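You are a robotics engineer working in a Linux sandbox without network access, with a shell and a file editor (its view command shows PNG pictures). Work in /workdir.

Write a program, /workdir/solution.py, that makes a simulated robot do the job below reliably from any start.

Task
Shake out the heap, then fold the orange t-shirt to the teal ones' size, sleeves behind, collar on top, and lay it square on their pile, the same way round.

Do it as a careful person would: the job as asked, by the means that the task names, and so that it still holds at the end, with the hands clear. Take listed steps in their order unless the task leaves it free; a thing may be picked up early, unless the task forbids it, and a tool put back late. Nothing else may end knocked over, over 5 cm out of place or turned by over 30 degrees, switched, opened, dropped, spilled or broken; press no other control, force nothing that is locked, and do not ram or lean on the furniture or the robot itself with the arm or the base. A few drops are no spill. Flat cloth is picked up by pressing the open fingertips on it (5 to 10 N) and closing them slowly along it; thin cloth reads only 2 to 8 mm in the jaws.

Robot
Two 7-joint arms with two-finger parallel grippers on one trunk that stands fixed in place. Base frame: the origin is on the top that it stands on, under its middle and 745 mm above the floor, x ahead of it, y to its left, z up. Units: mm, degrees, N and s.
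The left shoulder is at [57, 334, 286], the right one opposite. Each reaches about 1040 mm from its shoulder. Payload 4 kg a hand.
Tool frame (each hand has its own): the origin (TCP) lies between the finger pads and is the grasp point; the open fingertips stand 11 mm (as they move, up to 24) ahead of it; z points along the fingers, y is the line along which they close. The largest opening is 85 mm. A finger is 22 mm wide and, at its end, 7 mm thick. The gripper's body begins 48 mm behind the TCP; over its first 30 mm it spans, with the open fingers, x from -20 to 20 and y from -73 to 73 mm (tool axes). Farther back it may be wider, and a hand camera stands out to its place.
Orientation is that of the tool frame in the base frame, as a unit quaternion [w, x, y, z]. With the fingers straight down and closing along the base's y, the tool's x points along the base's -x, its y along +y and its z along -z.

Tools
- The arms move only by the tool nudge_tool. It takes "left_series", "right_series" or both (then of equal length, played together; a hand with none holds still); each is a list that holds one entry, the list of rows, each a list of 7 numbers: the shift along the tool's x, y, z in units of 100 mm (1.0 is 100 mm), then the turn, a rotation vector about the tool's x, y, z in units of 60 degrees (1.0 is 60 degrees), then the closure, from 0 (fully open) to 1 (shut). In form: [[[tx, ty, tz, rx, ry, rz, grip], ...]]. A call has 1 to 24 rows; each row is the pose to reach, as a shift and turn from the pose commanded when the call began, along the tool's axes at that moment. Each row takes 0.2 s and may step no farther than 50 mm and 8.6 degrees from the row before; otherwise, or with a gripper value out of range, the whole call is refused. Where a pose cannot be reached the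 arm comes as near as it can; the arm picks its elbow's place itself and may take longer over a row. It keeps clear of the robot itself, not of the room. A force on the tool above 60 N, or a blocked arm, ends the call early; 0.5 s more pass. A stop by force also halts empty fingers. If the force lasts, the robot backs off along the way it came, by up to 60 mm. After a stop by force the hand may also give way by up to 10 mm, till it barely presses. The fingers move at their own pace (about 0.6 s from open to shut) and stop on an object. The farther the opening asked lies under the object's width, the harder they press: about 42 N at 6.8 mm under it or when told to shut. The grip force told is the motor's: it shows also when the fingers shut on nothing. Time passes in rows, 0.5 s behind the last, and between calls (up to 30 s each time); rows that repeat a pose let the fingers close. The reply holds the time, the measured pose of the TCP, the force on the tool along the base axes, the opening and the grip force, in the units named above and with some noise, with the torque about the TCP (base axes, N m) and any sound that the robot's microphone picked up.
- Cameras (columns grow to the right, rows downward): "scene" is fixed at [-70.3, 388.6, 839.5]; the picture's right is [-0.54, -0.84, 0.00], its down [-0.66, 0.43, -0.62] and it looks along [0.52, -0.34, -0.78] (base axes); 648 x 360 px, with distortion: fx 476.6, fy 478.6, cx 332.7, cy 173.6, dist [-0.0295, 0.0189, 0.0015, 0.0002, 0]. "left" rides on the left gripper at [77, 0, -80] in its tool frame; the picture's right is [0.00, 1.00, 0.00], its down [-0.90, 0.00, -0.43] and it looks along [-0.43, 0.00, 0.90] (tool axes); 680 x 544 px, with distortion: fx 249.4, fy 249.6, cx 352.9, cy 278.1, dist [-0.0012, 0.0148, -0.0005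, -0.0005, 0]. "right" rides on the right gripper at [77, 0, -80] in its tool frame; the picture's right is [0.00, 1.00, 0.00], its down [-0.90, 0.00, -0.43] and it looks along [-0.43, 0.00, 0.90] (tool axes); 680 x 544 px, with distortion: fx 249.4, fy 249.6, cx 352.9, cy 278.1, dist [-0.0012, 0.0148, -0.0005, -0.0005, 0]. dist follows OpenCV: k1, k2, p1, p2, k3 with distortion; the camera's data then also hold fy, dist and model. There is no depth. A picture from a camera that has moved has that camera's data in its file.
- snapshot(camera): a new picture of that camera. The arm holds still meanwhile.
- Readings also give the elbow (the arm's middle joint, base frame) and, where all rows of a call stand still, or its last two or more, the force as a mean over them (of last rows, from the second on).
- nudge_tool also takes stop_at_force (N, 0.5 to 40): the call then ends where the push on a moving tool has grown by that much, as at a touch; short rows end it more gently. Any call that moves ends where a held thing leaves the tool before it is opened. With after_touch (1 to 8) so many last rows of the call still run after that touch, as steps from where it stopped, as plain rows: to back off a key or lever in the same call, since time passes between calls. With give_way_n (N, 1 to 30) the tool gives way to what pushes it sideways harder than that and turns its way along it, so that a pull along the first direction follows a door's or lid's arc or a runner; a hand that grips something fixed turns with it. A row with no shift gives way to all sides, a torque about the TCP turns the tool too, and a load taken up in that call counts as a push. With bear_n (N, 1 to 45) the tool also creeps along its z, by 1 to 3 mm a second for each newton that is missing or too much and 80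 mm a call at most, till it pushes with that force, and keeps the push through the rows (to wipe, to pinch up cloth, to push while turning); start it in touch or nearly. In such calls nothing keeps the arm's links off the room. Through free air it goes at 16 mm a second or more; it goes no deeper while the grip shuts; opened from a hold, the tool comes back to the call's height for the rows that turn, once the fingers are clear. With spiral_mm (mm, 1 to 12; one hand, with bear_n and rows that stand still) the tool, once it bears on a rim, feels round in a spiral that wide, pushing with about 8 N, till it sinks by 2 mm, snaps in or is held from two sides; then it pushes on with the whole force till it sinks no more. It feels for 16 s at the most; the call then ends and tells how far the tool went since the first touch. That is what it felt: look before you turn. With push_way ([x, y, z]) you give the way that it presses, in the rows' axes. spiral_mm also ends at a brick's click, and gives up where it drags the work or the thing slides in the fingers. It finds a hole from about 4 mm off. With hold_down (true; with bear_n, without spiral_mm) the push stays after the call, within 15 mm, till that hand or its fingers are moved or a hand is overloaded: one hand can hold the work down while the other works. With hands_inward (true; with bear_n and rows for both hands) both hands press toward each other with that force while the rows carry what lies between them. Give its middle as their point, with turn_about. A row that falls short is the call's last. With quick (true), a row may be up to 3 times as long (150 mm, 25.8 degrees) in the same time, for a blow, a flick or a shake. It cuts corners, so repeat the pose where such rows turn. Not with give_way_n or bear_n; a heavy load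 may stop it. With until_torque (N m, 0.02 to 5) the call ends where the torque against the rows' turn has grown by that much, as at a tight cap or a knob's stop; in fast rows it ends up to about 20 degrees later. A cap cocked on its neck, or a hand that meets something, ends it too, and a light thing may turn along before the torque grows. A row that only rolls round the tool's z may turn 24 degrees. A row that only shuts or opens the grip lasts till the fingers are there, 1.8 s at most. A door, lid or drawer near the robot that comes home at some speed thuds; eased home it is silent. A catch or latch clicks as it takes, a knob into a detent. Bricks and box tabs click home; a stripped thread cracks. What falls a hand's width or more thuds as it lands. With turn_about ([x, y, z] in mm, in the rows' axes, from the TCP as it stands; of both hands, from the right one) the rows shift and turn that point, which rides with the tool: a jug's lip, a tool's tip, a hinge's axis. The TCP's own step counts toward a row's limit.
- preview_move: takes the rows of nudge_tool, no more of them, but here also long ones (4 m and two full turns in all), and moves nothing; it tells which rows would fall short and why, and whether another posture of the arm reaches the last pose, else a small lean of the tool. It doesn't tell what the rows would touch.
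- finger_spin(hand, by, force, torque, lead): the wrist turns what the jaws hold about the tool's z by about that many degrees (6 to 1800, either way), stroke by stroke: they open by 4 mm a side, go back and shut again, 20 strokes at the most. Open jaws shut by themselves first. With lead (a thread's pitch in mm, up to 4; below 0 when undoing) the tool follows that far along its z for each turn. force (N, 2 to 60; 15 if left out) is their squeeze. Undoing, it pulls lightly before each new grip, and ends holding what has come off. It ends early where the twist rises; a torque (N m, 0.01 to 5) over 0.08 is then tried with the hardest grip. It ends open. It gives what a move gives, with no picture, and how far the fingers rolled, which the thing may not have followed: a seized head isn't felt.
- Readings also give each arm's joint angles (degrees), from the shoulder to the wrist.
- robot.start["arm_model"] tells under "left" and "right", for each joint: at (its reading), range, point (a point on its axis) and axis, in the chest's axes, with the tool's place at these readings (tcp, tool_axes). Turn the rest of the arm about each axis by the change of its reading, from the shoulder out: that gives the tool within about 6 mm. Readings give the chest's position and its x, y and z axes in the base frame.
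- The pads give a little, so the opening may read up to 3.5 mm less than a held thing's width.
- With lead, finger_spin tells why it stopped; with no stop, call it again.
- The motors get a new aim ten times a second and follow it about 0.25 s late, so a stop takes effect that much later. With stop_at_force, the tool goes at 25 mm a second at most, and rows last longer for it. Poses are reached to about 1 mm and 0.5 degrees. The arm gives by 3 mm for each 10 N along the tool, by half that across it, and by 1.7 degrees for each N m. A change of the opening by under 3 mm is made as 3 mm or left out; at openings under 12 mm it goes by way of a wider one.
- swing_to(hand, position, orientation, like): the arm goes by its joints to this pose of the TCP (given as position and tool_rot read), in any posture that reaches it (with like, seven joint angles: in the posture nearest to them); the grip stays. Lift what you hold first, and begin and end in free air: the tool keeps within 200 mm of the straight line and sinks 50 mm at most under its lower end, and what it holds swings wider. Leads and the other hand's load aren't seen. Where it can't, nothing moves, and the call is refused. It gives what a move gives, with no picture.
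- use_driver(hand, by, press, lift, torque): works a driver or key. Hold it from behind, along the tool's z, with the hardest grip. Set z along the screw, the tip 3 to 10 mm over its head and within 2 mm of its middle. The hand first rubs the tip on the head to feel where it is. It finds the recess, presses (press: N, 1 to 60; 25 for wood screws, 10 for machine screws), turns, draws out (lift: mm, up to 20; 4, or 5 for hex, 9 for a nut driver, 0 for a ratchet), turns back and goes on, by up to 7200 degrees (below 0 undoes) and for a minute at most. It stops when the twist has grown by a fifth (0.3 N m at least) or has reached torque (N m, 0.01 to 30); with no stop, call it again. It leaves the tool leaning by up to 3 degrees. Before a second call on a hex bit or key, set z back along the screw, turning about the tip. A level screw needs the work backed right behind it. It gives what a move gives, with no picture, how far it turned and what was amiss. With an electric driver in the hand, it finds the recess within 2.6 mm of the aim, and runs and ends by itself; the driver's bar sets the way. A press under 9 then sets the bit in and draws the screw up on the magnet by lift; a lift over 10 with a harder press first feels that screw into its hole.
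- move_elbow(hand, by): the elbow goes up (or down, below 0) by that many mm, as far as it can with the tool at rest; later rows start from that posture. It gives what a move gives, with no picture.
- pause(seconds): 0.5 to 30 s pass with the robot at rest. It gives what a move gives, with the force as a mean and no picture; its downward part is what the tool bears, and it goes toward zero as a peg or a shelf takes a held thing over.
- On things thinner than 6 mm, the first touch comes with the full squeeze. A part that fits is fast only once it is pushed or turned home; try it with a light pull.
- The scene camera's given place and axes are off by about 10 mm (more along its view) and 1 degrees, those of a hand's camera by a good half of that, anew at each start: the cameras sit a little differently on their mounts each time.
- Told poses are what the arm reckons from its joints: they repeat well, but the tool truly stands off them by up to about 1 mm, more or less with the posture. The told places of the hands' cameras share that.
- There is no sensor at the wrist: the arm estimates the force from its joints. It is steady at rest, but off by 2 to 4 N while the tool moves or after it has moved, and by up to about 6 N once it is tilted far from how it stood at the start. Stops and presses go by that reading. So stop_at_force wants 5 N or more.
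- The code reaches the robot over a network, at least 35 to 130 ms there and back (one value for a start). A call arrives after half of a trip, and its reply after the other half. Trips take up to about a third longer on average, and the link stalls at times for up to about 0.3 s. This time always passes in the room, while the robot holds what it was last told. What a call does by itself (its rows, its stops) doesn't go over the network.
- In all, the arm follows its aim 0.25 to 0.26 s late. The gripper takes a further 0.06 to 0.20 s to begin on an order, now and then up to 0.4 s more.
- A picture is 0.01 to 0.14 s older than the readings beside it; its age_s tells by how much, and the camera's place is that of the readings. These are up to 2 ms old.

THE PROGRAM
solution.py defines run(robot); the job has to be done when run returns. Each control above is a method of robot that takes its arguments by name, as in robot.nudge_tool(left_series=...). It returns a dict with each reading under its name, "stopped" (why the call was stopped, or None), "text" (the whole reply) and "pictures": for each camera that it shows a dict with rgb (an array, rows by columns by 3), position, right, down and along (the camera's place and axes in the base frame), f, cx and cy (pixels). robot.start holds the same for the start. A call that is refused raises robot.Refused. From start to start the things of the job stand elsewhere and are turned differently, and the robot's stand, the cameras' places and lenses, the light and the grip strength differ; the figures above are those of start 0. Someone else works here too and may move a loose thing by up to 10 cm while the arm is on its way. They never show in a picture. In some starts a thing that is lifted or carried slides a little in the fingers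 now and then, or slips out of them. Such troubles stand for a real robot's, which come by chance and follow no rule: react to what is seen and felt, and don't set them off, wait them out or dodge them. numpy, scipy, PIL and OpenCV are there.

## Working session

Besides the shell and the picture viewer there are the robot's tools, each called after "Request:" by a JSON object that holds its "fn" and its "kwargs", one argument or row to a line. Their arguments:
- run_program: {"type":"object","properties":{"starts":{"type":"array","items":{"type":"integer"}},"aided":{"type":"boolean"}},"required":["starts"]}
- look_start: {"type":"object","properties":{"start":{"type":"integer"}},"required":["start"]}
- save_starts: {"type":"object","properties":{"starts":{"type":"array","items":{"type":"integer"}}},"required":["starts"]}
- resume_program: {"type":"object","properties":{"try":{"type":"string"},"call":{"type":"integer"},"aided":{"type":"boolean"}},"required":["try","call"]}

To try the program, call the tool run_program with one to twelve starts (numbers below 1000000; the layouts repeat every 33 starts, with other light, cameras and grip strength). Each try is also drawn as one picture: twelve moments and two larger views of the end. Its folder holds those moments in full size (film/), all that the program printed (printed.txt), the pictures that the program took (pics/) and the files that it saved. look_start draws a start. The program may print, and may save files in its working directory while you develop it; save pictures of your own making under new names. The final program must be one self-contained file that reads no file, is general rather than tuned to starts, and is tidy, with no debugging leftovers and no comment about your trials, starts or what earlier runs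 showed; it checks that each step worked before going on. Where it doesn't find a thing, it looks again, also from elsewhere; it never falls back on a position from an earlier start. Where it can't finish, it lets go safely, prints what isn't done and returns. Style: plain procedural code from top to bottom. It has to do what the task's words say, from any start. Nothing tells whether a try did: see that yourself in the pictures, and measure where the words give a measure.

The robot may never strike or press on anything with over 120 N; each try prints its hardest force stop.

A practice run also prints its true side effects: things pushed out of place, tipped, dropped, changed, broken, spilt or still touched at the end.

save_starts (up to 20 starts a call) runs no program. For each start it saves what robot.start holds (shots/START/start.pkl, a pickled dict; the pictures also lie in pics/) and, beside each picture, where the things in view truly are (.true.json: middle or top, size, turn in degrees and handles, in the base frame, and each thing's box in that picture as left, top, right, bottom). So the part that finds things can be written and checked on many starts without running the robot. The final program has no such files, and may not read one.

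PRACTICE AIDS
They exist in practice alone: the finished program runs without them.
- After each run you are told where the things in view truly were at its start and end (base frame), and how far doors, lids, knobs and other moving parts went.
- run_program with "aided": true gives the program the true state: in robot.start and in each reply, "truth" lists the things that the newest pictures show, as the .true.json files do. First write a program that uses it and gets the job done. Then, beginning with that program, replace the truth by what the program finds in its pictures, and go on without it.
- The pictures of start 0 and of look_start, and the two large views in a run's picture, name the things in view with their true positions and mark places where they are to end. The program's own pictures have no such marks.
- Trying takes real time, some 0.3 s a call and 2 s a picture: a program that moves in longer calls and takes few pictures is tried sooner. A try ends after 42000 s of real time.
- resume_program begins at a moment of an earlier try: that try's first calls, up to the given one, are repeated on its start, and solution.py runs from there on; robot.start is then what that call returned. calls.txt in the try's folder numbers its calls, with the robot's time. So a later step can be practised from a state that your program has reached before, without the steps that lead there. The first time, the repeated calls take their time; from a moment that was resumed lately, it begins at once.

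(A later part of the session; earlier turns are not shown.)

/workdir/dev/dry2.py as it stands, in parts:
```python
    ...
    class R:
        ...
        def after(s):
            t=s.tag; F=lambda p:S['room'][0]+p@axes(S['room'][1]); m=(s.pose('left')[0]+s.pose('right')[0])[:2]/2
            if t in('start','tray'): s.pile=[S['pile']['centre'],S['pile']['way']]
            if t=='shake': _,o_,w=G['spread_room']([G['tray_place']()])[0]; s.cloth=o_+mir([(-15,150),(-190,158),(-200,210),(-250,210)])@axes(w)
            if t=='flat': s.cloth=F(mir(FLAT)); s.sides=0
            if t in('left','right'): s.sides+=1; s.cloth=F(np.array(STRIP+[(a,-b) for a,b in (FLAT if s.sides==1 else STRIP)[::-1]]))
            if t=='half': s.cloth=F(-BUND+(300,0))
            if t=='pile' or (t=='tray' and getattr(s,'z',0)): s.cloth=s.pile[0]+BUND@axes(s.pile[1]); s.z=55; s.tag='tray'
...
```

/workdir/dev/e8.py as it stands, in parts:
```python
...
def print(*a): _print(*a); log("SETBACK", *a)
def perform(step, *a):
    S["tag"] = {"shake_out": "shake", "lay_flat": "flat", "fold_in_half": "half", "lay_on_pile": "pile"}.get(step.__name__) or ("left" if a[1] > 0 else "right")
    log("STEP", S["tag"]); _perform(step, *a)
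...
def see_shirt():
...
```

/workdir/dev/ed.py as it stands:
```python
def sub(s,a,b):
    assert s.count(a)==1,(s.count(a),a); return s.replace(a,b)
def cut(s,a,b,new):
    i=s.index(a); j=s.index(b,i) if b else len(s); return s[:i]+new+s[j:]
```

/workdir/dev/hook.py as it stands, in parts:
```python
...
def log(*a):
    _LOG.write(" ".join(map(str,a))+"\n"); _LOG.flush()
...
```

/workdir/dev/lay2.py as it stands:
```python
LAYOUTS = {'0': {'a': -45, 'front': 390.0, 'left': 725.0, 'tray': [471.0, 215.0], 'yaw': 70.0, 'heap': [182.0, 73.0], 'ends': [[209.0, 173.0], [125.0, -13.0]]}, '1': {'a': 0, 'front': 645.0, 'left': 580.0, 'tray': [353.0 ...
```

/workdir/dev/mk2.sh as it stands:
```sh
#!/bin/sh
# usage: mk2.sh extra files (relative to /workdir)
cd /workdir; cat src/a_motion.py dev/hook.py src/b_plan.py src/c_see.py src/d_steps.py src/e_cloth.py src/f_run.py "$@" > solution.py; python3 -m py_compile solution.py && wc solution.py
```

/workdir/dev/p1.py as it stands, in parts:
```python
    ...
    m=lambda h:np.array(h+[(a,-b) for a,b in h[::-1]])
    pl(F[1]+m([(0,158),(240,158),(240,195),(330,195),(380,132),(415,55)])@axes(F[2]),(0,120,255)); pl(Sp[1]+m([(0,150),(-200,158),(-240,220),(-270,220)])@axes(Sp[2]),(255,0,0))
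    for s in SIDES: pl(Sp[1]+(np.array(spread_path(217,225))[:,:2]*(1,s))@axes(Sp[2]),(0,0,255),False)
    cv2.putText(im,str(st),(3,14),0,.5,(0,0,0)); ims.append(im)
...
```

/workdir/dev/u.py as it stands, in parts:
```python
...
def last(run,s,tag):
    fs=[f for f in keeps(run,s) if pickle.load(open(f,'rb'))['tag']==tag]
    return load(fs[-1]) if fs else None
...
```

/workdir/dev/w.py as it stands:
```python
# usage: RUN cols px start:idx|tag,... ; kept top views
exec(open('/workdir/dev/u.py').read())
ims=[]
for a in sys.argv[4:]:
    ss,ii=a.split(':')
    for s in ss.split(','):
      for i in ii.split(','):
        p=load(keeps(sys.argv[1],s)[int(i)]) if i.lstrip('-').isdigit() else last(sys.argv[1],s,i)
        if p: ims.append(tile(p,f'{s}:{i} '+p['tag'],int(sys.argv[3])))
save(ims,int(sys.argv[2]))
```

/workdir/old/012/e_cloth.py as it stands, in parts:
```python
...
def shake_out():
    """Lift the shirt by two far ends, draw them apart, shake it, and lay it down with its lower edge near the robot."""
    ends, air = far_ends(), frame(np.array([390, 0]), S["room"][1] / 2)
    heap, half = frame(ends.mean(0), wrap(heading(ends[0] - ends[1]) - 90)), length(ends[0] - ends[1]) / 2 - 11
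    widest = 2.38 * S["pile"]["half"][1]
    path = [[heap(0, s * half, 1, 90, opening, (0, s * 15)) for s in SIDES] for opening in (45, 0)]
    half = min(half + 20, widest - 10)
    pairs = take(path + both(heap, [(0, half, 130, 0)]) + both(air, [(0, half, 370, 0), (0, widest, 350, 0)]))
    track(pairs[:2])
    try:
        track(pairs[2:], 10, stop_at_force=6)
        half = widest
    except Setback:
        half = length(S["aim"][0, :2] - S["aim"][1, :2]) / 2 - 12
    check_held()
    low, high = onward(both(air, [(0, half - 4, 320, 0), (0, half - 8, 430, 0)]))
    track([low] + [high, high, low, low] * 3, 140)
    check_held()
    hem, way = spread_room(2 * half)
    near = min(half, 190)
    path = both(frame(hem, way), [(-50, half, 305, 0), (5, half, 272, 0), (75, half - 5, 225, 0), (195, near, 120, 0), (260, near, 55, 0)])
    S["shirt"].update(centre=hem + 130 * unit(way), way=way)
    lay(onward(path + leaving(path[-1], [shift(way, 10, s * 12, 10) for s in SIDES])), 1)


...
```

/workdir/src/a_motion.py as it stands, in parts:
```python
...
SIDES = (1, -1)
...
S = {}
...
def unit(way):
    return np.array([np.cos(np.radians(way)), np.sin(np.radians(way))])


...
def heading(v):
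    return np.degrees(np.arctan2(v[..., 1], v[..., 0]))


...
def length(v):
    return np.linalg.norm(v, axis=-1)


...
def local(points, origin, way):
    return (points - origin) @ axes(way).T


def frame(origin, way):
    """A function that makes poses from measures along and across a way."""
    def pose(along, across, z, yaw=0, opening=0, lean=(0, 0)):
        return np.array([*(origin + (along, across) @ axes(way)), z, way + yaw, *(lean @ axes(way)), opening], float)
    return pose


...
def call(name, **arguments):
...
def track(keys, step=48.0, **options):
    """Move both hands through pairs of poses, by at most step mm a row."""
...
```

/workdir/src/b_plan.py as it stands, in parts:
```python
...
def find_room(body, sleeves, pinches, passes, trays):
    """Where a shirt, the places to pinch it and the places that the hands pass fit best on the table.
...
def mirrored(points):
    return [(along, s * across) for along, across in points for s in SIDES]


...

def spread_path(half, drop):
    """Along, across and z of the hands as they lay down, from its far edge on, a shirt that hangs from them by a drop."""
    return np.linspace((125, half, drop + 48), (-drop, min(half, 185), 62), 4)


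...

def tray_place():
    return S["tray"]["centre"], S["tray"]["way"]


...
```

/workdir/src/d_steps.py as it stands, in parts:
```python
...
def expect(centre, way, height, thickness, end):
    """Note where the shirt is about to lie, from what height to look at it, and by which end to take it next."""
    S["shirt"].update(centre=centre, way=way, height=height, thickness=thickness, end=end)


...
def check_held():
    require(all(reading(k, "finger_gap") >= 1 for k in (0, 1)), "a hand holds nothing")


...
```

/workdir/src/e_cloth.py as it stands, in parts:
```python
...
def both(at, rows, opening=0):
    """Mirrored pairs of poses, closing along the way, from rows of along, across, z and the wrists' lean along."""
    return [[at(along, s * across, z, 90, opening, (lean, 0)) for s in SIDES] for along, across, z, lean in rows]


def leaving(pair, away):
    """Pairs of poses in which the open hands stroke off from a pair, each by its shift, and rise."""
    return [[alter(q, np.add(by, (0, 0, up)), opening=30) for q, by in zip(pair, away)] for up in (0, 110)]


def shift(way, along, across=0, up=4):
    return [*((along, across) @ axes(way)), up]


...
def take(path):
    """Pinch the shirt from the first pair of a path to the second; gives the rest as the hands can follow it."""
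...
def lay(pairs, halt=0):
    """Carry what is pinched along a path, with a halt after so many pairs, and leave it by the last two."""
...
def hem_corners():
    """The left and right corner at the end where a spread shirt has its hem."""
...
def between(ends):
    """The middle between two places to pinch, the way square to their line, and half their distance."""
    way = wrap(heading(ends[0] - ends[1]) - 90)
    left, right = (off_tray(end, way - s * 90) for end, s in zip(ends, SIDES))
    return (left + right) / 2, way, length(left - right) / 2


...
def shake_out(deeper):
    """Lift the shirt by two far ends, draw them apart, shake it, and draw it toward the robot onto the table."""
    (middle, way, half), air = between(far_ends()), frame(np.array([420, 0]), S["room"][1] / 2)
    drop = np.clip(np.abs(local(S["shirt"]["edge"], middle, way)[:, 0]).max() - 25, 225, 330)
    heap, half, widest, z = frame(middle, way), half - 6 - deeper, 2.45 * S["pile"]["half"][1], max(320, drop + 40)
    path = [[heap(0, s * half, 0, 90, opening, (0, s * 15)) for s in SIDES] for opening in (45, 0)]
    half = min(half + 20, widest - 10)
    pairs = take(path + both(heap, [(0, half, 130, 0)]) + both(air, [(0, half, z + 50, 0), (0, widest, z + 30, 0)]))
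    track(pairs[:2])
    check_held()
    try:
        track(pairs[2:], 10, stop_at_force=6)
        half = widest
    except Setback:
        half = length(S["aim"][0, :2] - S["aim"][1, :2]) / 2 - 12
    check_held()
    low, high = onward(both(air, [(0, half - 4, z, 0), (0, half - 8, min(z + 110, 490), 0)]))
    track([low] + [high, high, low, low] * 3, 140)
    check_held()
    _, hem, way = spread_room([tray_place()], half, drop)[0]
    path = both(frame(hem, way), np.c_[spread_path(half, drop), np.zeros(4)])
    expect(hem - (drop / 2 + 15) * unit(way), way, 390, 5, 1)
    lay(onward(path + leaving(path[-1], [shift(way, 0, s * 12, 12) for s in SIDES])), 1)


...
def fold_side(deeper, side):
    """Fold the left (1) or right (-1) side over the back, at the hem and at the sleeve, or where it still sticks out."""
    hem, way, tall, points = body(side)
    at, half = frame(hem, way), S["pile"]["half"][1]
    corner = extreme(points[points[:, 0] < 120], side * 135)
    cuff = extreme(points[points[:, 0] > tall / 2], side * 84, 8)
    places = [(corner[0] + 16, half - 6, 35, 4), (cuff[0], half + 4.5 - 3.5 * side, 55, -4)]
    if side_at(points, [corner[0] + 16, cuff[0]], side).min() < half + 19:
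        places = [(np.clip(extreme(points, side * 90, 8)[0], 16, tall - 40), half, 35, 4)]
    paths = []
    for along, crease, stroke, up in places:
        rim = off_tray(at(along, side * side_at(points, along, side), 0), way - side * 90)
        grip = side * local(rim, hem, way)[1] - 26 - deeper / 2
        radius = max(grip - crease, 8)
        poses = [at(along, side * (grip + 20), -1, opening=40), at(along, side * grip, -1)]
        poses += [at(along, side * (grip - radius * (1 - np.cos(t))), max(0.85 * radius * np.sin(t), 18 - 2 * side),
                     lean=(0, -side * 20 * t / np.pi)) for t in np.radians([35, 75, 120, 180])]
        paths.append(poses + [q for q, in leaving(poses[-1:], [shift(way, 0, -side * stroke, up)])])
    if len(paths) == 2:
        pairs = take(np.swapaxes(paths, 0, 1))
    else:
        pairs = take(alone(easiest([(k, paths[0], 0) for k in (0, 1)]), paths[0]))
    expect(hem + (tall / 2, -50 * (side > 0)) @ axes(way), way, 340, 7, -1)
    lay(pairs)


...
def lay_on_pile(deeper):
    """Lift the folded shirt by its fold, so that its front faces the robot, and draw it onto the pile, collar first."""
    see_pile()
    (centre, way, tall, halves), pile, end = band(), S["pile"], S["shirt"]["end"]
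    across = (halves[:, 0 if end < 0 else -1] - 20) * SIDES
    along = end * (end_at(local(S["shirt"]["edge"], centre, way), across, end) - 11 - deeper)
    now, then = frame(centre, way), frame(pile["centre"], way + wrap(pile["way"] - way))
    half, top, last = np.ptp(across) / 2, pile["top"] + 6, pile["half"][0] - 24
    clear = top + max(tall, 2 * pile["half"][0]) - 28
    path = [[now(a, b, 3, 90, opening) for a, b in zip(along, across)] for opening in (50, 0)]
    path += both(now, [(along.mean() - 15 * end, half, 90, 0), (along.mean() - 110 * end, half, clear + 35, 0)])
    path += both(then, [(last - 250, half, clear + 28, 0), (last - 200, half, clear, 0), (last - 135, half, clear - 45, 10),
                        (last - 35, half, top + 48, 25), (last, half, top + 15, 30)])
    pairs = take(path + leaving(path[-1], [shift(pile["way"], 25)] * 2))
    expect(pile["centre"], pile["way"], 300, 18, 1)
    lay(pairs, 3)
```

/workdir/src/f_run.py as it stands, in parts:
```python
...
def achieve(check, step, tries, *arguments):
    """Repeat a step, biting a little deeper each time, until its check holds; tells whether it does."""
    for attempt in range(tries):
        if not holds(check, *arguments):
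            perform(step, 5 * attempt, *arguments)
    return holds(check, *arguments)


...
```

```bash
cd /workdir && cat dev/j1.py | head -20; cat > dev/n3.py <<'EOF'
# gaps per step, and where the spread's hem lies from the hands' release
exec(open('/workdir/dev/u.py').read())
run=sys.argv[1]
for d in sorted(glob.glob(f'/workdir/runs/{run}_start*')):
    s=re.search(r'start(\d+)',d).group(1); out=[]; tag=None; rel=None; first=None
    for l in open(d+'/log.txt'):
        if l.startswith('STEP'): tag=l.split()[1]; out.append([tag])
        if l.startswith('REP shake') and rel is not None: first=rel
        m=re.findall(r'\| (\[[^]]*\]) g ([\d.]+)',l)
        if m and tag and 'nudge' in l and max(float(x[1]) for x in m)<16:
            out[-1].append('%.0f/%.0f'%tuple(float(x[1]) for x in m))
            if tag=='shake': rel=np.array([json.loads(x[0])[:2] for x in m],float)
    t=''
    if first is not None and len(sys.argv)>2:
        S['shirt']=last(run,s,'shake')['shirt']; w=heading(first[0]-first[1])-90; t=local(hem_corners(),first.mean(0),w).round().astype(int).tolist(),int(local(S['shirt']['edge'],first.mean(0),w)[:,0].min())
    print(s,t,' | '.join(' '.join(o) for o in out if len(o)>1 and o[0] in ('flat','half','pile'))[:170])
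EOF
OMP_NUM_THREADS=1 python3 dev/n3.py 014; OMP_NUM_THREADS=1 python3 dev/n3.py 015 h
```

```text
# per step: min j2, max swivel, max elbow beyond table (right/back edges), from the logs
exec(open('/workdir/dev/u.py').read())
import ast
def rows(run,s):
    tag='start'; out=[]
    for l in open(rd(run,s)+'/log.txt'):
        if l.startswith('STEP'): tag=l.split()[1]
        m=re.findall(r'\| (\[[^]]*\]) g (\S+) F (\[[^]]*\]) sw (\d+) j (\[[^]]*\])',l)
        if len(m)==2: out.append((tag,int(l.split()[0]),l.split()[1],[dict(q=np.array(eval(a)+[float(g)]),F=np.array(eval(F)),sw=int(sw),j=np.array(eval(j),float)) for a,g,F,sw,j in m]))
    return out
def setup(run,s):
    st=pickle.load(open(f'/workdir/shots/{int(s)%33}/start.pkl','rb')); l=[l for l in open(rd(run,s)+'/log.txt') if l.startswith('REP heap')][0]
    S.update(model=st['arm_model'],now=st,table=(L[str(int(s)%33)]['a']+90.*np.arange(4),np.array([float(x) for x in l.split('[')[-1].strip(']\n').split()])))
if __name__=='__main__' and len(sys.argv)>2 and 'j1' in sys.argv[0]:
  for s in sys.argv[2:]:
    setup(sys.argv[1],s); W={}
    for tag,n,name,h in rows(sys.argv[1],s):
        v=[[-h[k]['j'][1],h[k]['sw'],out_of_bounds(links(k,h[k]['j'])[0][3])+15] for k in (0,1)]
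        W[tag]=np.maximum(W.get(tag,-999),v)
    print(s,' '.join(f"{t}:L{-v[0,0]:.0f}/{v[0,1]:.0f} R{-v[1,0]:.0f}/{v[1,1]:.0f}/{v[1,2]:.0f}" for t,v in W.items() if t not in('start',)))
165  flat 4/4 4/4 | half 6/4 6/4 | pile 7/8 6/8 6/8
167  flat 6/6 5/3 4/3 | half 5/4 5/4 | pile 8/6 7/6 7/6
168  flat 4/6 4/5 4/5 | half 4/7 4/6 | pile 8/6 8/6 8/6
169  
170  flat 6/4 5/4 5/4 | half 6/3 4/3 | pile 7/2 7/2 6/2 | pile 7/0 | pile 7/0
172  flat 6/4 4/4 4/4 | half 4/4 4/2 | pile 7/7 6/7 6/7
176  flat 4/3 3/3 3/3 | half 7/7 7/6 | pile 8/8 7/7 7/7
180  flat 5/3 3/3 3/3 | half 4/8 4/4 | pile 6/7 6/7 6/7
182  flat 4/6 4/5 4/5 | half 4/5 4/5 | pile 8/8 7/8 7/7
187  flat 2/2 2/2 2/2
188  flat 7/6 3/3 3/3 | half 5/4 4/4 | pile 7/8 7/8 7/8
190  flat 4/4 4/4 4/4
198 ([[199, 228], [282, -68]], -51) flat 3/3 3/3 3/3 | flat 3/4 3/4 3/4 | half 4/4 3/4 | pile 7/7 7/7 7/7
200 ([[237, 196], [291, -97]], -43) flat 5/3 3/3 3/3 | half 6/5 6/4 | pile 7/8 7/7 7/8
202 ([[234, 196], [291, -98]], -35) flat 4/3 4/3 4/3 | half 3/5 3/3 | pile 8/8 7/8 7/8
203 ([[246, 134], [240, -168]], -39) flat 4/3 3/3 3/3 | half 3/3 3/3 | pile 7/8 7/7 7/7
206 ([[255, 182], [295, -117]], -27) flat 3/4 3/4 3/4 | half 4/3 4/3 | pile 7/7 6/7 6/7
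208 ([[278, 166], [302, -140]], -14) flat 5/5 4/3 4/3 | flat 4/5 4/3 4/3 | half 8/8 7/8 | pile 6/6 6/6 6/6
215 ([[244, 196], [285, -105]], -35) flat 5/6 4/3 4/3 | half 4/7 4/6 | pile 7/8 6/6 6/6 | pile 5/7 5/7 5/7
218 ([[251, 186], [297, -116]], -32) flat 5/6 3/5 3/5 | half 7/5 6/4 | pile 7/8 7/6 7/6
220 ([[264, 197], [296, -105]], -29) flat 5/4 3/4 3/4 | half 6/8 5/4 | pile 7/8 7/8 7/8
221 ([[240, 120], [236, -183]], -62) flat 4/4 4/4 4/4 | half 6/5 5/2 | pile 7/8 7/7 6/7
223 ([[251, 189], [299, -112]], -26) flat 4/5 3/4 3/4 | half 5/7 4/6 | pile 7/8 6/7 6/7
225 ([[237, 200], [289, -100]], -28) flat 4/4 4/4 4/4 | half 8/8 7/7 | pile 7/7 6/7 6/7
```

```bash
cd /workdir; cat > /tmp/edit.py <<'EOF'
exec(open('/workdir/dev/ed.py').read())
def edit(f,fn):
    s=fn(open('/workdir/'+f).read()); open('/workdir/'+f,'w').write(s)
edit('src/b_plan.py',lambda s:cut(s,"def spread_path(","def tray_place",'''def spread_path(half):
    """Along, across and z of the hands as they lay down, from its far edge on, a shirt that hangs by its sleeves."""
    return np.linspace((75, half, 285), (-275, min(half, 185), 62), 4)


def spread_room(trays, half=217):
    """Room to lay out a hanging shirt, from the middle of its far edge."""
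    path = spread_path(half)[:, :2]
    body = [(a, b) for a in np.linspace(0, -305, 5) for b in (-165, 0, 165)]
    passes = mirrored(np.vstack(np.linspace(path[:-1], path[1:], 3)))
    return find_room(body, mirrored([path[-1] + (-35, 35)]), mirrored([(15, 110), (-25, 190)]), passes, trays)


'''))
def e(s):
    s=cut(s,"    drop = np.clip(np.abs(","    path = [[heap(0,","    heap, half, widest = frame(middle, way), half - 6 - deeper, 2.45 * S[\"pile\"][\"half\"][1]\n")
    s=sub(s,"[(0, half, z + 50, 0), (0, widest, z + 30, 0)]","[(0, half, 370, 0), (0, widest, 350, 0)]")
    s=sub(s,"[(0, half - 4, z, 0), (0, half - 8, min(z + 110, 490), 0)]","[(0, half - 4, 320, 0), (0, half - 8, 430, 0)]")
    s=sub(s,"[tray_place()], half, drop)","[tray_place()], half)"); s=sub(s,"spread_path(half, drop)","spread_path(half)")
    s=sub(s,"hem - (drop / 2 + 15) * unit(way)","hem - 145 * unit(way)")
    s=sub(s,"half - 6, 35, 4), (cuff[0], half + 4.5 - 3.5 * side","half - 10, 35, 4), (cuff[0], half - 2 * side")
    s=sub(s,'pile["half"][0] - 24\n','pile["half"][0] - 31\n')
    return s
edit('src/e_cloth.py',e)
edit('dev/p1.py',lambda s:s.replace("spread_path(217,225)","spread_path(217)").replace("m([(0,150),(-200,158),(-240,220),(-270,220)])","m([(0,150),(-250,158),(-270,220),(-305,220)])"))
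edit('dev/dry2.py',lambda s:sub(s,"[(-15,150),(-190,158),(-200,210),(-250,210)]","[(0,150),(-240,158),(-250,210),(-300,210)]"))
EOF
python3 /tmp/edit.py && cat > dev/x16.py <<'EOF'

PATIENCE = 100
# (first pass down to which frame, stretch, toe-in, release, re-pinch)
VARS = {1: (7, 3, 0, 2, 0), 6: (7, 0, 0, 1, 0), 9: (7, 3, 25, 2, 0), 12: (5, 3, 0, 2, 0), 13: (5, 3, 25, 1, 0), 14: (0, 4, 30, 2, 0),
        16: (0, 0, 30, 1, 0), 19: (0, 5, 0, 2, 0), 21: (0, 3, 45, 3, 0), 24: (0, 3, 0, 3, 1), 26: (0, 3, 25, 2, 1), 28: (7, 3, 0, 3, 0)}
_gb = get_bearings
def get_bearings(robot):
    _gb(robot)
    i = min(LAYOUTS, key=lambda i: length(S["tray"]["centre"] - LAYOUTS[i]["tray"]) + length(S["shirt"]["centre"] - LAYOUTS[i]["heap"]))
    S["V"] = VARS.get(int(i), VARS[1]); log("REP variant", i, S["V"])

def lay_flat(deeper):
    twice, stretch, toe, release, again = S["V"]
    far = S["shirt"]["end"] > 0
    middle, way, half = between(hem_corners())
    now, half, inward = frame(middle, way), half - 14, -S["shirt"]["end"] * (12 + deeper - 8 * (release == 3))
    hem, way = S["room"]
    path = both(now, [(inward, half, -1, 0)], 45) + both(now, [(inward, half, -1, 0), (2 * inward, half, 70, 0)])
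    rows = [(330, 400, 0), (480, 445, 0), (427, 417, 0), (362, 373, 0), (197, 190, 0), (60, 42, -10), (20, 15, -25)]
    if twice and far: rows = rows[:min(twice, 6)] + rows
    if release == 2 and far: rows = rows[:-1] + [(20, 6, 0)]
    rest = np.array(both(frame(hem, way), [(a, half + stretch * (z > 30), z, l) for a, z, l in rows]))
    rest[:, :, 3] -= toe * np.array(SIDES) * (rest[:, :, 2] > 300)
    path += list(rest)
    away = (-40, -3) if release == 2 and far else (-25, 4)
    pairs = take(path + leaving(path[-1], [shift(way, away[0], s * 5, away[1]) for s in SIDES]))
    expect(hem + 207 * unit(way), way, 390, 5, -1)
    n = len(pairs) - 7
    track(pairs[:n]); check_held()
    for c in ("left", "right", "scene"): call("snapshot", camera=c)
    lay(pairs[n:])
    if again and far:
        see_shirt(); lay_flat(0)

def spread_flat():
    perform(shake_out, 0)
    return achieve(is_open, shake_out, 1) and achieve(is_flat, lay_flat, 2)
def is_hem_straight(): return True
EOF
sh dev/mk2.sh dev/lay2.py dev/e8.py dev/x16.py; export OMP_NUM_THREADS=1; (timeout 500 python3 dev/dry2.py 1 6 9 12 13 14 > /tmp/a.txt 2>&1 &  timeout 500 python3 dev/dry2.py 16 19 21 24 26 28 > /tmp/b.txt 2>&1; wait); cut -c1-260 /tmp/a.txt /tmp/b.txt | grep -v "collar is not" | sed 's/start(-j2 [0-9]*)//' | uniq | head -40
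```

```text
 1424  9669 71852 solution.py
1 cpu 20 t 120 sw 8  pile(lean 33) tray()
6 cpu 19 t 120 sw 9  pile(lean 33) tray()
9 cpu 20 t 119 sw 5  pile(lean 38) tray()
12 cpu 21 t 118 sw 6  left(-j2 -2) pile(-j2 -3) tray()
13 cpu 21 t 120 sw 11  pile(-j2 -2) tray()
14 cpu 20 t 112 sw 5  tray()
16 cpu 19 t 116 sw 10  pile(lean 37) tray()
19 cpu 19 t 114 sw 7  pile(lean 33) tray()
21 cpu 19 t 112 sw 7  flat(lean 39) tray()
24 cpu 22 t 130 sw 8  pile(lean 32) tray()
26 cpu 21 t 132 sw 9  pile(lean 37) tray()
28 cpu 20 t 121 sw 9  tray()
```

```bash
cd /workdir && wc -l solution.py && grep -c VARS solution.py && ls runs | grep -c ^016; mkdir -p old/016 && cp src/*.py old/016/
```

```text
1424 solution.py
2
0
```

Request:
{"fn": "run_program", "kwargs": {
  "starts": [199,204,207,210,211,212,214,217,219,222,224,226]
}}

```text
start 199: the program ran to its end; ended at 237 s after 128 calls; force stops 0; side effects: none; picture: runs/016_start199/film.png
truly, at the start (base frame, mm): orange t-shirt middle [367.0, -41.0, 31.0], its own corners (two of the hem, then the upper outer ends) [[400.0, -36.0, 8.0], [376.0, -25.0, 1.0], [326.0, 54.0, 1.0], [374.0, -144.0, 2.0]], the middle of its top edge [320.0, -50.0, 2.0], 21% lying open; folded teal t-shirt middle [352.0, 251.0, 36.0], turned 97.0 degrees; folded teal t-shirt middle [350.0, 256.0, 15.0], turned 94.0 degrees; linen tray middle [353.0, 257.0, 6.0], turned 95.0 degrees; balcony door left sash middle [262.0, -591.0, 362.0], slid to 0.0 (shut 0.0, open 600.0)
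truly, at the end (base frame, mm): orange t-shirt middle [361.0, 252.0, 62.0], its own corners (two of the hem, then the upper outer ends) [[295.0, 200.0, 52.0], [265.0, 300.0, 54.0], [337.0, 229.0, 70.0], [365.0, 207.0, 63.0]], the middle of its top edge [240.0, 244.0, 48.0], 28% lying open; folded teal t-shirt middle [352.0, 251.0, 36.0], turned 97.0 degrees; folded teal t-shirt middle [350.0, 256.0, 15.0], turned 94.0 degrees; linen tray middle [353.0, 257.0, 6.0], turned 95.0 degrees
truly, parts that move: balcony door left sash slides from 0 (shut) to 600 (open) mm: 0 at the start, 0 to 0 on the way, 0 at the end

start 204: the program ran to its end; ended at 267 s after 146 calls; force stops 0; side effects: none; picture: runs/016_start204/film.png
truly, at the start (base frame, mm): orange t-shirt middle [373.0, -40.0, 31.0], its own corners (two of the hem, then the upper outer ends) [[406.0, -32.0, 8.0], [381.0, -23.0, 1.0], [323.0, 51.0, 1.0], [391.0, -142.0, 2.0]], the middle of its top edge [328.0, -53.0, 2.0], 21% lying open; folded teal t-shirt middle [368.0, 299.0, 36.0], turned 68.0 degrees; folded teal t-shirt middle [374.0, 302.0, 15.0], turned 65.0 degrees; linen tray middle [371.0, 303.0, 6.0], turned 67.0 degrees
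truly, at the end (base frame, mm): orange t-shirt middle [377.0, 298.0, 63.0], its own corners (two of the hem, then the upper outer ends) [[300.0, 286.0, 49.0], [333.0, 380.0, 51.0], [346.0, 268.0, 83.0], [336.0, 326.0, 61.0]], the middle of its top edge [269.0, 344.0, 48.0], 28% lying open; folded teal t-shirt middle [368.0, 299.0, 36.0], turned 68.0 degrees; folded teal t-shirt middle [374.0, 302.0, 15.0], turned 65.0 degrees; linen tray middle [371.0, 303.0, 6.0], turned 67.0 degrees
truly, parts that move: balcony door left sash slides from 0 (shut) to 600 (open) mm: 0 at the start, 0 to 0 on the way, 0 at the end

start 207: the program ran to its end; ended at 243 s after 137 calls; force stops 0; side effects: none; picture: runs/016_start207/film.png
truly, at the start (base frame, mm): orange t-shirt middle [252.0, 31.0, 31.0], its own corners (two of the hem, then the upper outer ends) [[285.0, 37.0, 8.0], [261.0, 48.0, 1.0], [207.0, 124.0, 1.0], [265.0, -72.0, 2.0]], the middle of its top edge [207.0, 20.0, 2.0], 21% lying open; folded teal t-shirt middle [316.0, 309.0, 36.0], turned 98.0 degrees; folded teal t-shirt middle [314.0, 313.0, 15.0], turned 95.0 degrees; linen tray middle [316.0, 314.0, 6.0], turned 96.0 degrees
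truly, at the end (base frame, mm): orange t-shirt middle [326.0, 314.0, 62.0], its own corners (two of the hem, then the upper outer ends) [[240.0, 256.0, 49.0], [247.0, 341.0, 61.0], [328.0, 332.0, 57.0], [288.0, 351.0, 60.0]], the middle of its top edge [208.0, 302.0, 48.0], 27% lying open; folded teal t-shirt middle [316.0, 309.0, 36.0], turned 98.0 degrees; folded teal t-shirt middle [314.0, 313.0, 15.0], turned 95.0 degrees; linen tray middle [316.0, 314.0, 6.0], turned 96.0 degrees
truly, parts that move: balcony door left sash slides from 0 (shut) to 600 (open) mm: 0 at the start, 0 to 0 on the way, 0 at the end

start 210: the program ran to its end; ended at 151 s after 86 calls; force stops 4, the hardest at 68 N; side effects: none; picture: runs/016_start210/film.png
truly, at the start (base frame, mm): orange t-shirt middle [245.0, -120.0, 31.0], its own corners (two of the hem, then the upper outer ends) [[279.0, -123.0, 8.0], [258.0, -106.0, 1.0], [226.0, -18.0, 1.0], [230.0, -223.0, 2.0]], the middle of its top edge [198.0, -118.0, 2.0], 21% lying open; balcony door left sash middle [212.0, -741.0, 362.0], slid to 0.0 (shut 0.0, open 600.0); folded teal t-shirt middle [307.0, 165.0, 36.0], turned 105.0 degrees; folded teal t-shirt middle [304.0, 167.0, 15.0], turned 102.0 degrees; linen tray middle [306.0, 170.0, 6.0], turned 104.0 degrees
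truly, at the end (base frame, mm): orange t-shirt middle [344.0, -10.0, 19.0], its own corners (two of the hem, then the upper outer ends) [[222.0, -79.0, 17.0], [224.0, 86.0, 70.0], [473.0, 133.0, 3.0], [344.0, -60.0, 1.0]], the middle of its top edge [477.0, -76.0, 2.0], 44% lying open; folded teal t-shirt middle [304.0, 163.0, 36.0], turned 104.0 degrees; folded teal t-shirt middle [302.0, 165.0, 15.0], turned 102.0 degrees
truly, parts that move: balcony door left sash slides from 0 (shut) to 600 (open) mm: 0 at the start, 0 to 1.7 on the way, 1.7 at the end
lay_flat: stopped in row 17 (left hand): the force on the tool passed its limit at 68 N (the readings are from after the stop); the commanded pose is now the measured one.
lay_flat: the orange cloth seems to have moved.
Not done: the shirt is not spread flat.

start 211: the program ran to its end; ended at 247 s after 130 calls; force stops 0; side effects: none; picture: runs/016_start211/film.png
truly, at the start (base frame, mm): orange t-shirt middle [385.0, 89.0, 31.0], its own corners (two of the hem, then the upper outer ends) [[409.0, 112.0, 8.0], [383.0, 108.0, 1.0], [296.0, 144.0, 1.0], [450.0, 9.0, 2.0]], the middle of its top edge [352.0, 56.0, 2.0], 21% lying open; folded teal t-shirt middle [360.0, 404.0, 36.0], turned 70.0 degrees; folded teal t-shirt middle [365.0, 409.0, 15.0], turned 67.0 degrees; linen tray middle [363.0, 409.0, 6.0], turned 68.0 degrees
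truly, at the end (base frame, mm): orange t-shirt middle [372.0, 396.0, 62.0], its own corners (two of the hem, then the upper outer ends) [[291.0, 398.0, 48.0], [319.0, 474.0, 50.0], [370.0, 386.0, 67.0], [311.0, 407.0, 58.0]], the middle of its top edge [250.0, 438.0, 49.0], 29% lying open; folded teal t-shirt middle [360.0, 404.0, 36.0], turned 70.0 degrees; folded teal t-shirt middle [365.0, 409.0, 15.0], turned 67.0 degrees; linen tray middle [363.0, 409.0, 6.0], turned 68.0 degrees; balcony door left sash middle [261.0, -541.0, 362.0], slid to 0.0 (shut 0.0, open 600.0)
truly, parts that move: balcony door left sash slides from 0 (shut) to 600 (open) mm: 0 at the start, 0 to 0 on the way, 0 at the end

start 212: the program ran to its end; ended at 216 s after 127 calls; force stops 0; side effects: none; picture: runs/016_start212/film.png
truly, at the start (base frame, mm): orange t-shirt middle [360.0, -17.0, 31.0], its own corners (two of the hem, then the upper outer ends) [[390.0, -2.0, 8.0], [363.0, 1.0, 1.0], [290.0, 59.0, 1.0], [402.0, -112.0, 2.0]], the middle of its top edge [319.0, -41.0, 2.0], 21% lying open; folded teal t-shirt middle [436.0, 309.0, 36.0], turned 96.0 degrees; folded teal t-shirt middle [434.0, 314.0, 15.0], turned 94.0 degrees; linen tray middle [437.0, 314.0, 6.0], turned 95.0 degrees; balcony door left sash middle [262.0, -591.0, 362.0], slid to 0.0 (shut 0.0, open 600.0)
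truly, at the end (base frame, mm): orange t-shirt middle [454.0, 302.0, 61.0], its own corners (two of the hem, then the upper outer ends) [[395.0, 239.0, 57.0], [378.0, 344.0, 57.0], [446.0, 280.0, 73.0], [402.0, 297.0, 53.0]], the middle of its top edge [322.0, 288.0, 49.0], 31% lying open; folded teal t-shirt middle [436.0, 309.0, 36.0], turned 96.0 degrees; folded teal t-shirt middle [434.0, 314.0, 15.0], turned 94.0 degrees; linen tray middle [437.0, 314.0, 6.0], turned 95.0 degrees
truly, parts that move: balcony door left sash slides from 0 (shut) to 600 (open) mm: 0 at the start, 0 to 0 on the way, 0 at the end

start 214: the program ran to its end; ended at 231 s after 129 calls; force stops 0; side effects: none; picture: runs/016_start214/film.png
truly, at the start (base frame, mm): orange t-shirt middle [283.0, -30.0, 31.0], its own corners (two of the hem, then the upper outer ends) [[313.0, -14.0, 8.0], [286.0, -11.0, 1.0], [213.0, 48.0, 1.0], [324.0, -125.0, 2.0]], the middle of its top edge [242.0, -53.0, 2.0], 21% lying open; folded teal t-shirt middle [317.0, 281.0, 36.0], turned 90.0 degrees; folded teal t-shirt middle [318.0, 290.0, 15.0], turned 87.0 degrees; linen tray middle [318.0, 286.0, 6.0], turned 89.0 degrees; balcony door left sash middle [212.0, -641.0, 362.0], slid to 0.0 (shut 0.0, open 600.0)
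truly, at the end (base frame, mm): orange t-shirt middle [333.0, 283.0, 63.0], its own corners (two of the hem, then the upper outer ends) [[235.0, 237.0, 56.0], [234.0, 319.0, 49.0], [335.0, 257.0, 66.0], [297.0, 290.0, 70.0]], the middle of its top edge [222.0, 293.0, 48.0], 26% lying open; folded teal t-shirt middle [317.0, 281.0, 36.0], turned 90.0 degrees; folded teal t-shirt middle [318.0, 290.0, 15.0], turned 87.0 degrees; linen tray middle [318.0, 286.0, 6.0], turned 89.0 degrees
truly, parts that move: balcony door left sash slides from 0 (shut) to 600 (open) mm: 0 at the start, 0 to 0 on the way, 0 at the end

start 217: the program ran to its end; ended at 233 s after 129 calls; force stops 0; side effects: none; picture: runs/016_start217/film.png
truly, at the start (base frame, mm): orange t-shirt middle [358.0, -44.0, 31.0], its own corners (two of the hem, then the upper outer ends) [[391.0, -41.0, 8.0], [368.0, -28.0, 1.0], [322.0, 54.0, 1.0], [359.0, -148.0, 2.0]], the middle of its top edge [311.0, -50.0, 2.0], 21% lying open; folded teal t-shirt middle [369.0, 293.0, 36.0], turned 113.0 degrees; folded teal t-shirt middle [367.0, 301.0, 15.0], turned 110.0 degrees; linen tray middle [368.0, 298.0, 6.0], turned 111.0 degrees
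truly, at the end (base frame, mm): orange t-shirt middle [383.0, 301.0, 62.0], its own corners (two of the hem, then the upper outer ends) [[322.0, 216.0, 53.0], [268.0, 345.0, 50.0], [368.0, 290.0, 73.0], [344.0, 288.0, 58.0]], the middle of its top edge [282.0, 258.0, 48.0], 28% lying open; folded teal t-shirt middle [369.0, 293.0, 36.0], turned 113.0 degrees; folded teal t-shirt middle [367.0, 301.0, 15.0], turned 110.0 degrees; linen tray middle [368.0, 298.0, 6.0], turned 111.0 degrees
truly, parts that move: balcony door left sash slides from 0 (shut) to 600 (open) mm: 0 at the start, 0 to 0 on the way, 0 at the end
Not done: the shirt is not quite the size of the others.

start 219: the program ran to its end; ended at 232 s after 128 calls; force stops 0; side effects: none; picture: runs/016_start219/film.png
truly, at the start (base frame, mm): orange t-shirt middle [456.0, -146.0, 31.0], its own corners (two of the hem, then the upper outer ends) [[490.0, -139.0, 8.0], [465.0, -129.0, 1.0], [410.0, -53.0, 1.0], [470.0, -249.0, 2.0]], the middle of its top edge [411.0, -157.0, 2.0], 21% lying open; folded teal t-shirt middle [546.0, 201.0, 36.0], turned 105.0 degrees; folded teal t-shirt middle [544.0, 203.0, 15.0], turned 103.0 degrees; linen tray middle [546.0, 206.0, 6.0], turned 104.0 degrees; balcony door left sash middle [362.0, -691.0, 362.0], slid to 0.0 (shut 0.0, open 600.0)
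truly, at the end (base frame, mm): orange t-shirt middle [561.0, 206.0, 61.0], its own corners (two of the hem, then the upper outer ends) [[494.0, 130.0, 53.0], [471.0, 225.0, 54.0], [540.0, 174.0, 78.0], [529.0, 202.0, 52.0]], the middle of its top edge [448.0, 163.0, 48.0], 29% lying open; folded teal t-shirt middle [546.0, 201.0, 36.0], turned 105.0 degrees; folded teal t-shirt middle [544.0, 203.0, 15.0], turned 103.0 degrees; linen tray middle [546.0, 206.0, 6.0], turned 104.0 degrees
truly, parts that move: balcony door left sash slides from 0 (shut) to 600 (open) mm: 0 at the start, 0 to 0 on the way, 0 at the end

start 222: the program ran to its end; ended at 253 s after 149 calls; force stops 0; side effects: none; picture: runs/016_start222/film.png
truly, at the start (base frame, mm): orange t-shirt middle [422.0, -30.0, 31.0], its own corners (two of the hem, then the upper outer ends) [[453.0, -16.0, 8.0], [426.0, -12.0, 1.0], [355.0, 49.0, 1.0], [459.0, -127.0, 2.0]], the middle of its top edge [380.0, -52.0, 2.0], 21% lying open; folded teal t-shirt middle [384.0, 276.0, 36.0], turned 103.0 degrees; folded teal t-shirt middle [382.0, 278.0, 15.0], turned 101.0 degrees; linen tray middle [384.0, 281.0, 6.0], turned 102.0 degrees; balcony door left sash middle [262.0, -591.0, 362.0], slid to 0.0 (shut 0.0, open 600.0)
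truly, at the end (base frame, mm): orange t-shirt middle [401.0, 273.0, 59.0], its own corners (two of the hem, then the upper outer ends) [[348.0, 153.0, 29.0], [299.0, 305.0, 48.0], [373.0, 336.0, 57.0], [409.0, 216.0, 53.0]], the middle of its top edge [281.0, 239.0, 48.0], 30% lying open; folded teal t-shirt middle [384.0, 276.0, 36.0], turned 103.0 degrees; folded teal t-shirt middle [382.0, 278.0, 15.0], turned 101.0 degrees; linen tray middle [384.0, 281.0, 6.0], turned 102.0 degrees
truly, parts that move: balcony door left sash slides from 0 (shut) to 600 (open) mm: 0 at the start, 0 to 0 on the way, 0 at the end

start 224: the program ran to its end; ended at 249 s after 145 calls; force stops 0; side effects: none; picture: runs/016_start224/film.png
truly, at the start (base frame, mm): orange t-shirt middle [334.0, -103.0, 31.0], its own corners (two of the hem, then the upper outer ends) [[364.0, -88.0, 8.0], [338.0, -85.0, 1.0], [265.0, -26.0, 1.0], [374.0, -199.0, 2.0]], the middle of its top edge [293.0, -126.0, 2.0], 22% lying open; folded teal t-shirt middle [318.0, 275.0, 36.0], turned 119.0 degrees; folded teal t-shirt middle [316.0, 287.0, 15.0], turned 116.0 degrees; linen tray middle [317.0, 280.0, 6.0], turned 117.0 degrees; balcony door left sash middle [212.0, -641.0, 362.0], slid to 0.0 (shut 0.0, open 600.0)
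truly, at the end (base frame, mm): orange t-shirt middle [327.0, 280.0, 60.0], its own corners (two of the hem, then the upper outer ends) [[286.0, 196.0, 56.0], [207.0, 299.0, 50.0], [306.0, 303.0, 54.0], [287.0, 242.0, 71.0]], the middle of its top edge [229.0, 228.0, 48.0], 29% lying open; folded teal t-shirt middle [318.0, 275.0, 36.0], turned 119.0 degrees; folded teal t-shirt middle [316.0, 287.0, 15.0], turned 116.0 degrees; linen tray middle [317.0, 280.0, 6.0], turned 117.0 degrees
truly, parts that move: balcony door left sash slides from 0 (shut) to 600 (open) mm: 0 at the start, 0 to 0 on the way, 0 at the end
Not done: the shirt is not quite the size of the others.

start 226: the program ran to its end; ended at 238 s after 132 calls; force stops 0; side effects: none; picture: runs/016_start226/film.png
truly, at the start (base frame, mm): orange t-shirt middle [393.0, -122.0, 31.0], its own corners (two of the hem, then the upper outer ends) [[426.0, -116.0, 8.0], [402.0, -105.0, 1.0], [350.0, -27.0, 1.0], [402.0, -225.0, 2.0]], the middle of its top edge [346.0, -131.0, 2.0], 21% lying open; balcony door left sash middle [262.0, -691.0, 362.0], slid to 0.0 (shut 0.0, open 600.0); folded teal t-shirt middle [377.0, 199.0, 36.0], turned 109.0 degrees; folded teal t-shirt middle [375.0, 204.0, 15.0], turned 106.0 degrees; linen tray middle [377.0, 204.0, 6.0], turned 107.0 degrees
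truly, at the end (base frame, mm): orange t-shirt middle [386.0, 206.0, 62.0], its own corners (two of the hem, then the upper outer ends) [[310.0, 113.0, 48.0], [296.0, 249.0, 50.0], [378.0, 219.0, 63.0], [347.0, 221.0, 54.0]], the middle of its top edge [282.0, 154.0, 48.0], 29% lying open; linen tray middle [377.0, 204.0, 6.0], turned 107.0 degrees
truly, parts that move: balcony door left sash slides from 0 (shut) to 600 (open) mm: 0 at the start, 0 to 0 on the way, 0 at the end
Not done: the shirt is not quite the size of the others.
```

```bash
cd /workdir; python3 dev/w.py 016 5 330 199,204,207,226,211,212,214,217,219:flat 222:2,3 224:2,3 210:1,2; cp pics/v.png pics/v1.png; python3 dev/w.py 016 9 200 199,204,207,226,211,212,214,217,219,222,224:right,half,pile; cat > dev/r.sh <<'EOF'
#!/bin/sh
# usage: r.sh RUN 'tags' starts...
r=$1; t=$2; shift; shift
for s in "$@"; do echo $s $(grep -h "^STEP\|^REP variant" /workdir/runs/${r}_start${s}*/log.txt | cut -c5- | tr '\n' ' '); grep -h "^REP \($t\)" /workdir/runs/${r}_start${s}*/log.txt | cut -c5-190 | sed 's/\.0\b//g; s/t [0-9]* cov [0-9.]* //; s/, /,/g; s/tall //; s/ edge [-0-9]*//; s/True/T/g; s/False/F/g' | head -6 | tr '\n' ' '; echo; done
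EOF
sh dev/r.sh 016 'right\|half\|pile' 199 204 207 226 211 212 214 217 219 222 224
```

```text
199 variant 1 (7, 3, 0, 2, 0) shake flat left right half pile
right 431 [83,89,91,89,84] [82,86,88,85,93] half 218 [177,176,176,178,179] pile 234 [187,196,190,180,177] beyond [[-8,8],[8,5]] -3 T T collar [113,0] 
204 variant 6 (7, 0, 0, 1, 0) shake flat left right half pile
right 440 [85,92,93,95,92] [82,90,86,84,79] half 215 [189,183,181,178,180] pile 226 [184,198,194,185,184] beyond [[-9,5],[4,8]] -0.3 T T collar [111,-6] 
207 variant 9 (7, 3, 25, 2, 0) shake flat left right half pile
right 429 [89,89,92,93,89] [73,78,84,86,90] half 214 [177,176,178,175,171] pile 226 [183,192,185,182,181] beyond [[-6,0],[3,4]] -0.9 T T collar [110,-12] 
226 variant 28 (7, 3, 0, 3, 0) shake flat left right half pile
right 440 [84,91,96,102,101] [86,89,90,87,88] half 213 [193,196,198,192,188] pile 227 [200,216,213,203,190] beyond [[-5,2],[20,13]] -0.2 T T collar [112,12] 
211 variant 13 (5, 3, 25, 1, 0) shake flat left right half pile
right 432 [86,87,82,76,72] [84,94,101,90,106] half 217 [186,184,184,186,178] pile 237 [161,189,200,188,182] beyond [[-2,12],[-0,16]] 0.8 T T collar [114,2] 
212 variant 14 (0, 4, 30, 2, 0) shake flat left right half pile
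right 428 [94,89,86,79,69] [78,86,91,89,99] half 216 [182,181,179,179,172] pile 243 [180,202,197,193,185] beyond [[3,11],[-2,19]] 2.6 T T collar [120,-6] 
214 variant 16 (0, 0, 30, 1, 0) shake flat left right half pile
right 439 [87,90,91,88,83] [83,90,92,91,96] half 220 [192,193,193,188,179] pile 223 [186,194,187,181,183] beyond [[-5,-5],[4,3]] -0.8 T T collar [111,-10] 
217 variant 19 (0, 5, 0, 2, 0) shake flat left right half pile
right 436 [81,89,89,93,90] [87,95,93,86,101] half 211 [185,184,188,194,173] pile 224 [202,216,207,194,181] beyond [[-2,-9],[21,15]] -2.7 T T collar [106,6] 
219 variant 21 (0, 3, 45, 3, 0) shake flat left right half pile
right 429 [83,90,93,96,97] [83,92,90,76,84] half 211 [185,186,184,183,181] pile 231 [196,211,198,192,187] beyond [[-0,1],[6,19]] 2.3 T T collar [115,4] 
222 variant 24 (0, 3, 0, 3, 1) shake flat left right half pile
right 439 [85,90,92,91,90] [86,84,87,83,85] half 216 [184,182,180,180,178] pile 239 [180,190,184,181,185] beyond [[3,6],[-4,8]] 0.6 T T collar [118,4] 
224 variant 26 (0, 3, 25, 2, 1) shake flat left right half pile
right 429 [85,89,88,88,88] [87,90,89,91,91] half 212 [184,181,182,181,177] pile 230 [204,208,200,191,185] beyond [[-6,-3],[19,13]] -4.1 T T collar [111,8] 
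```

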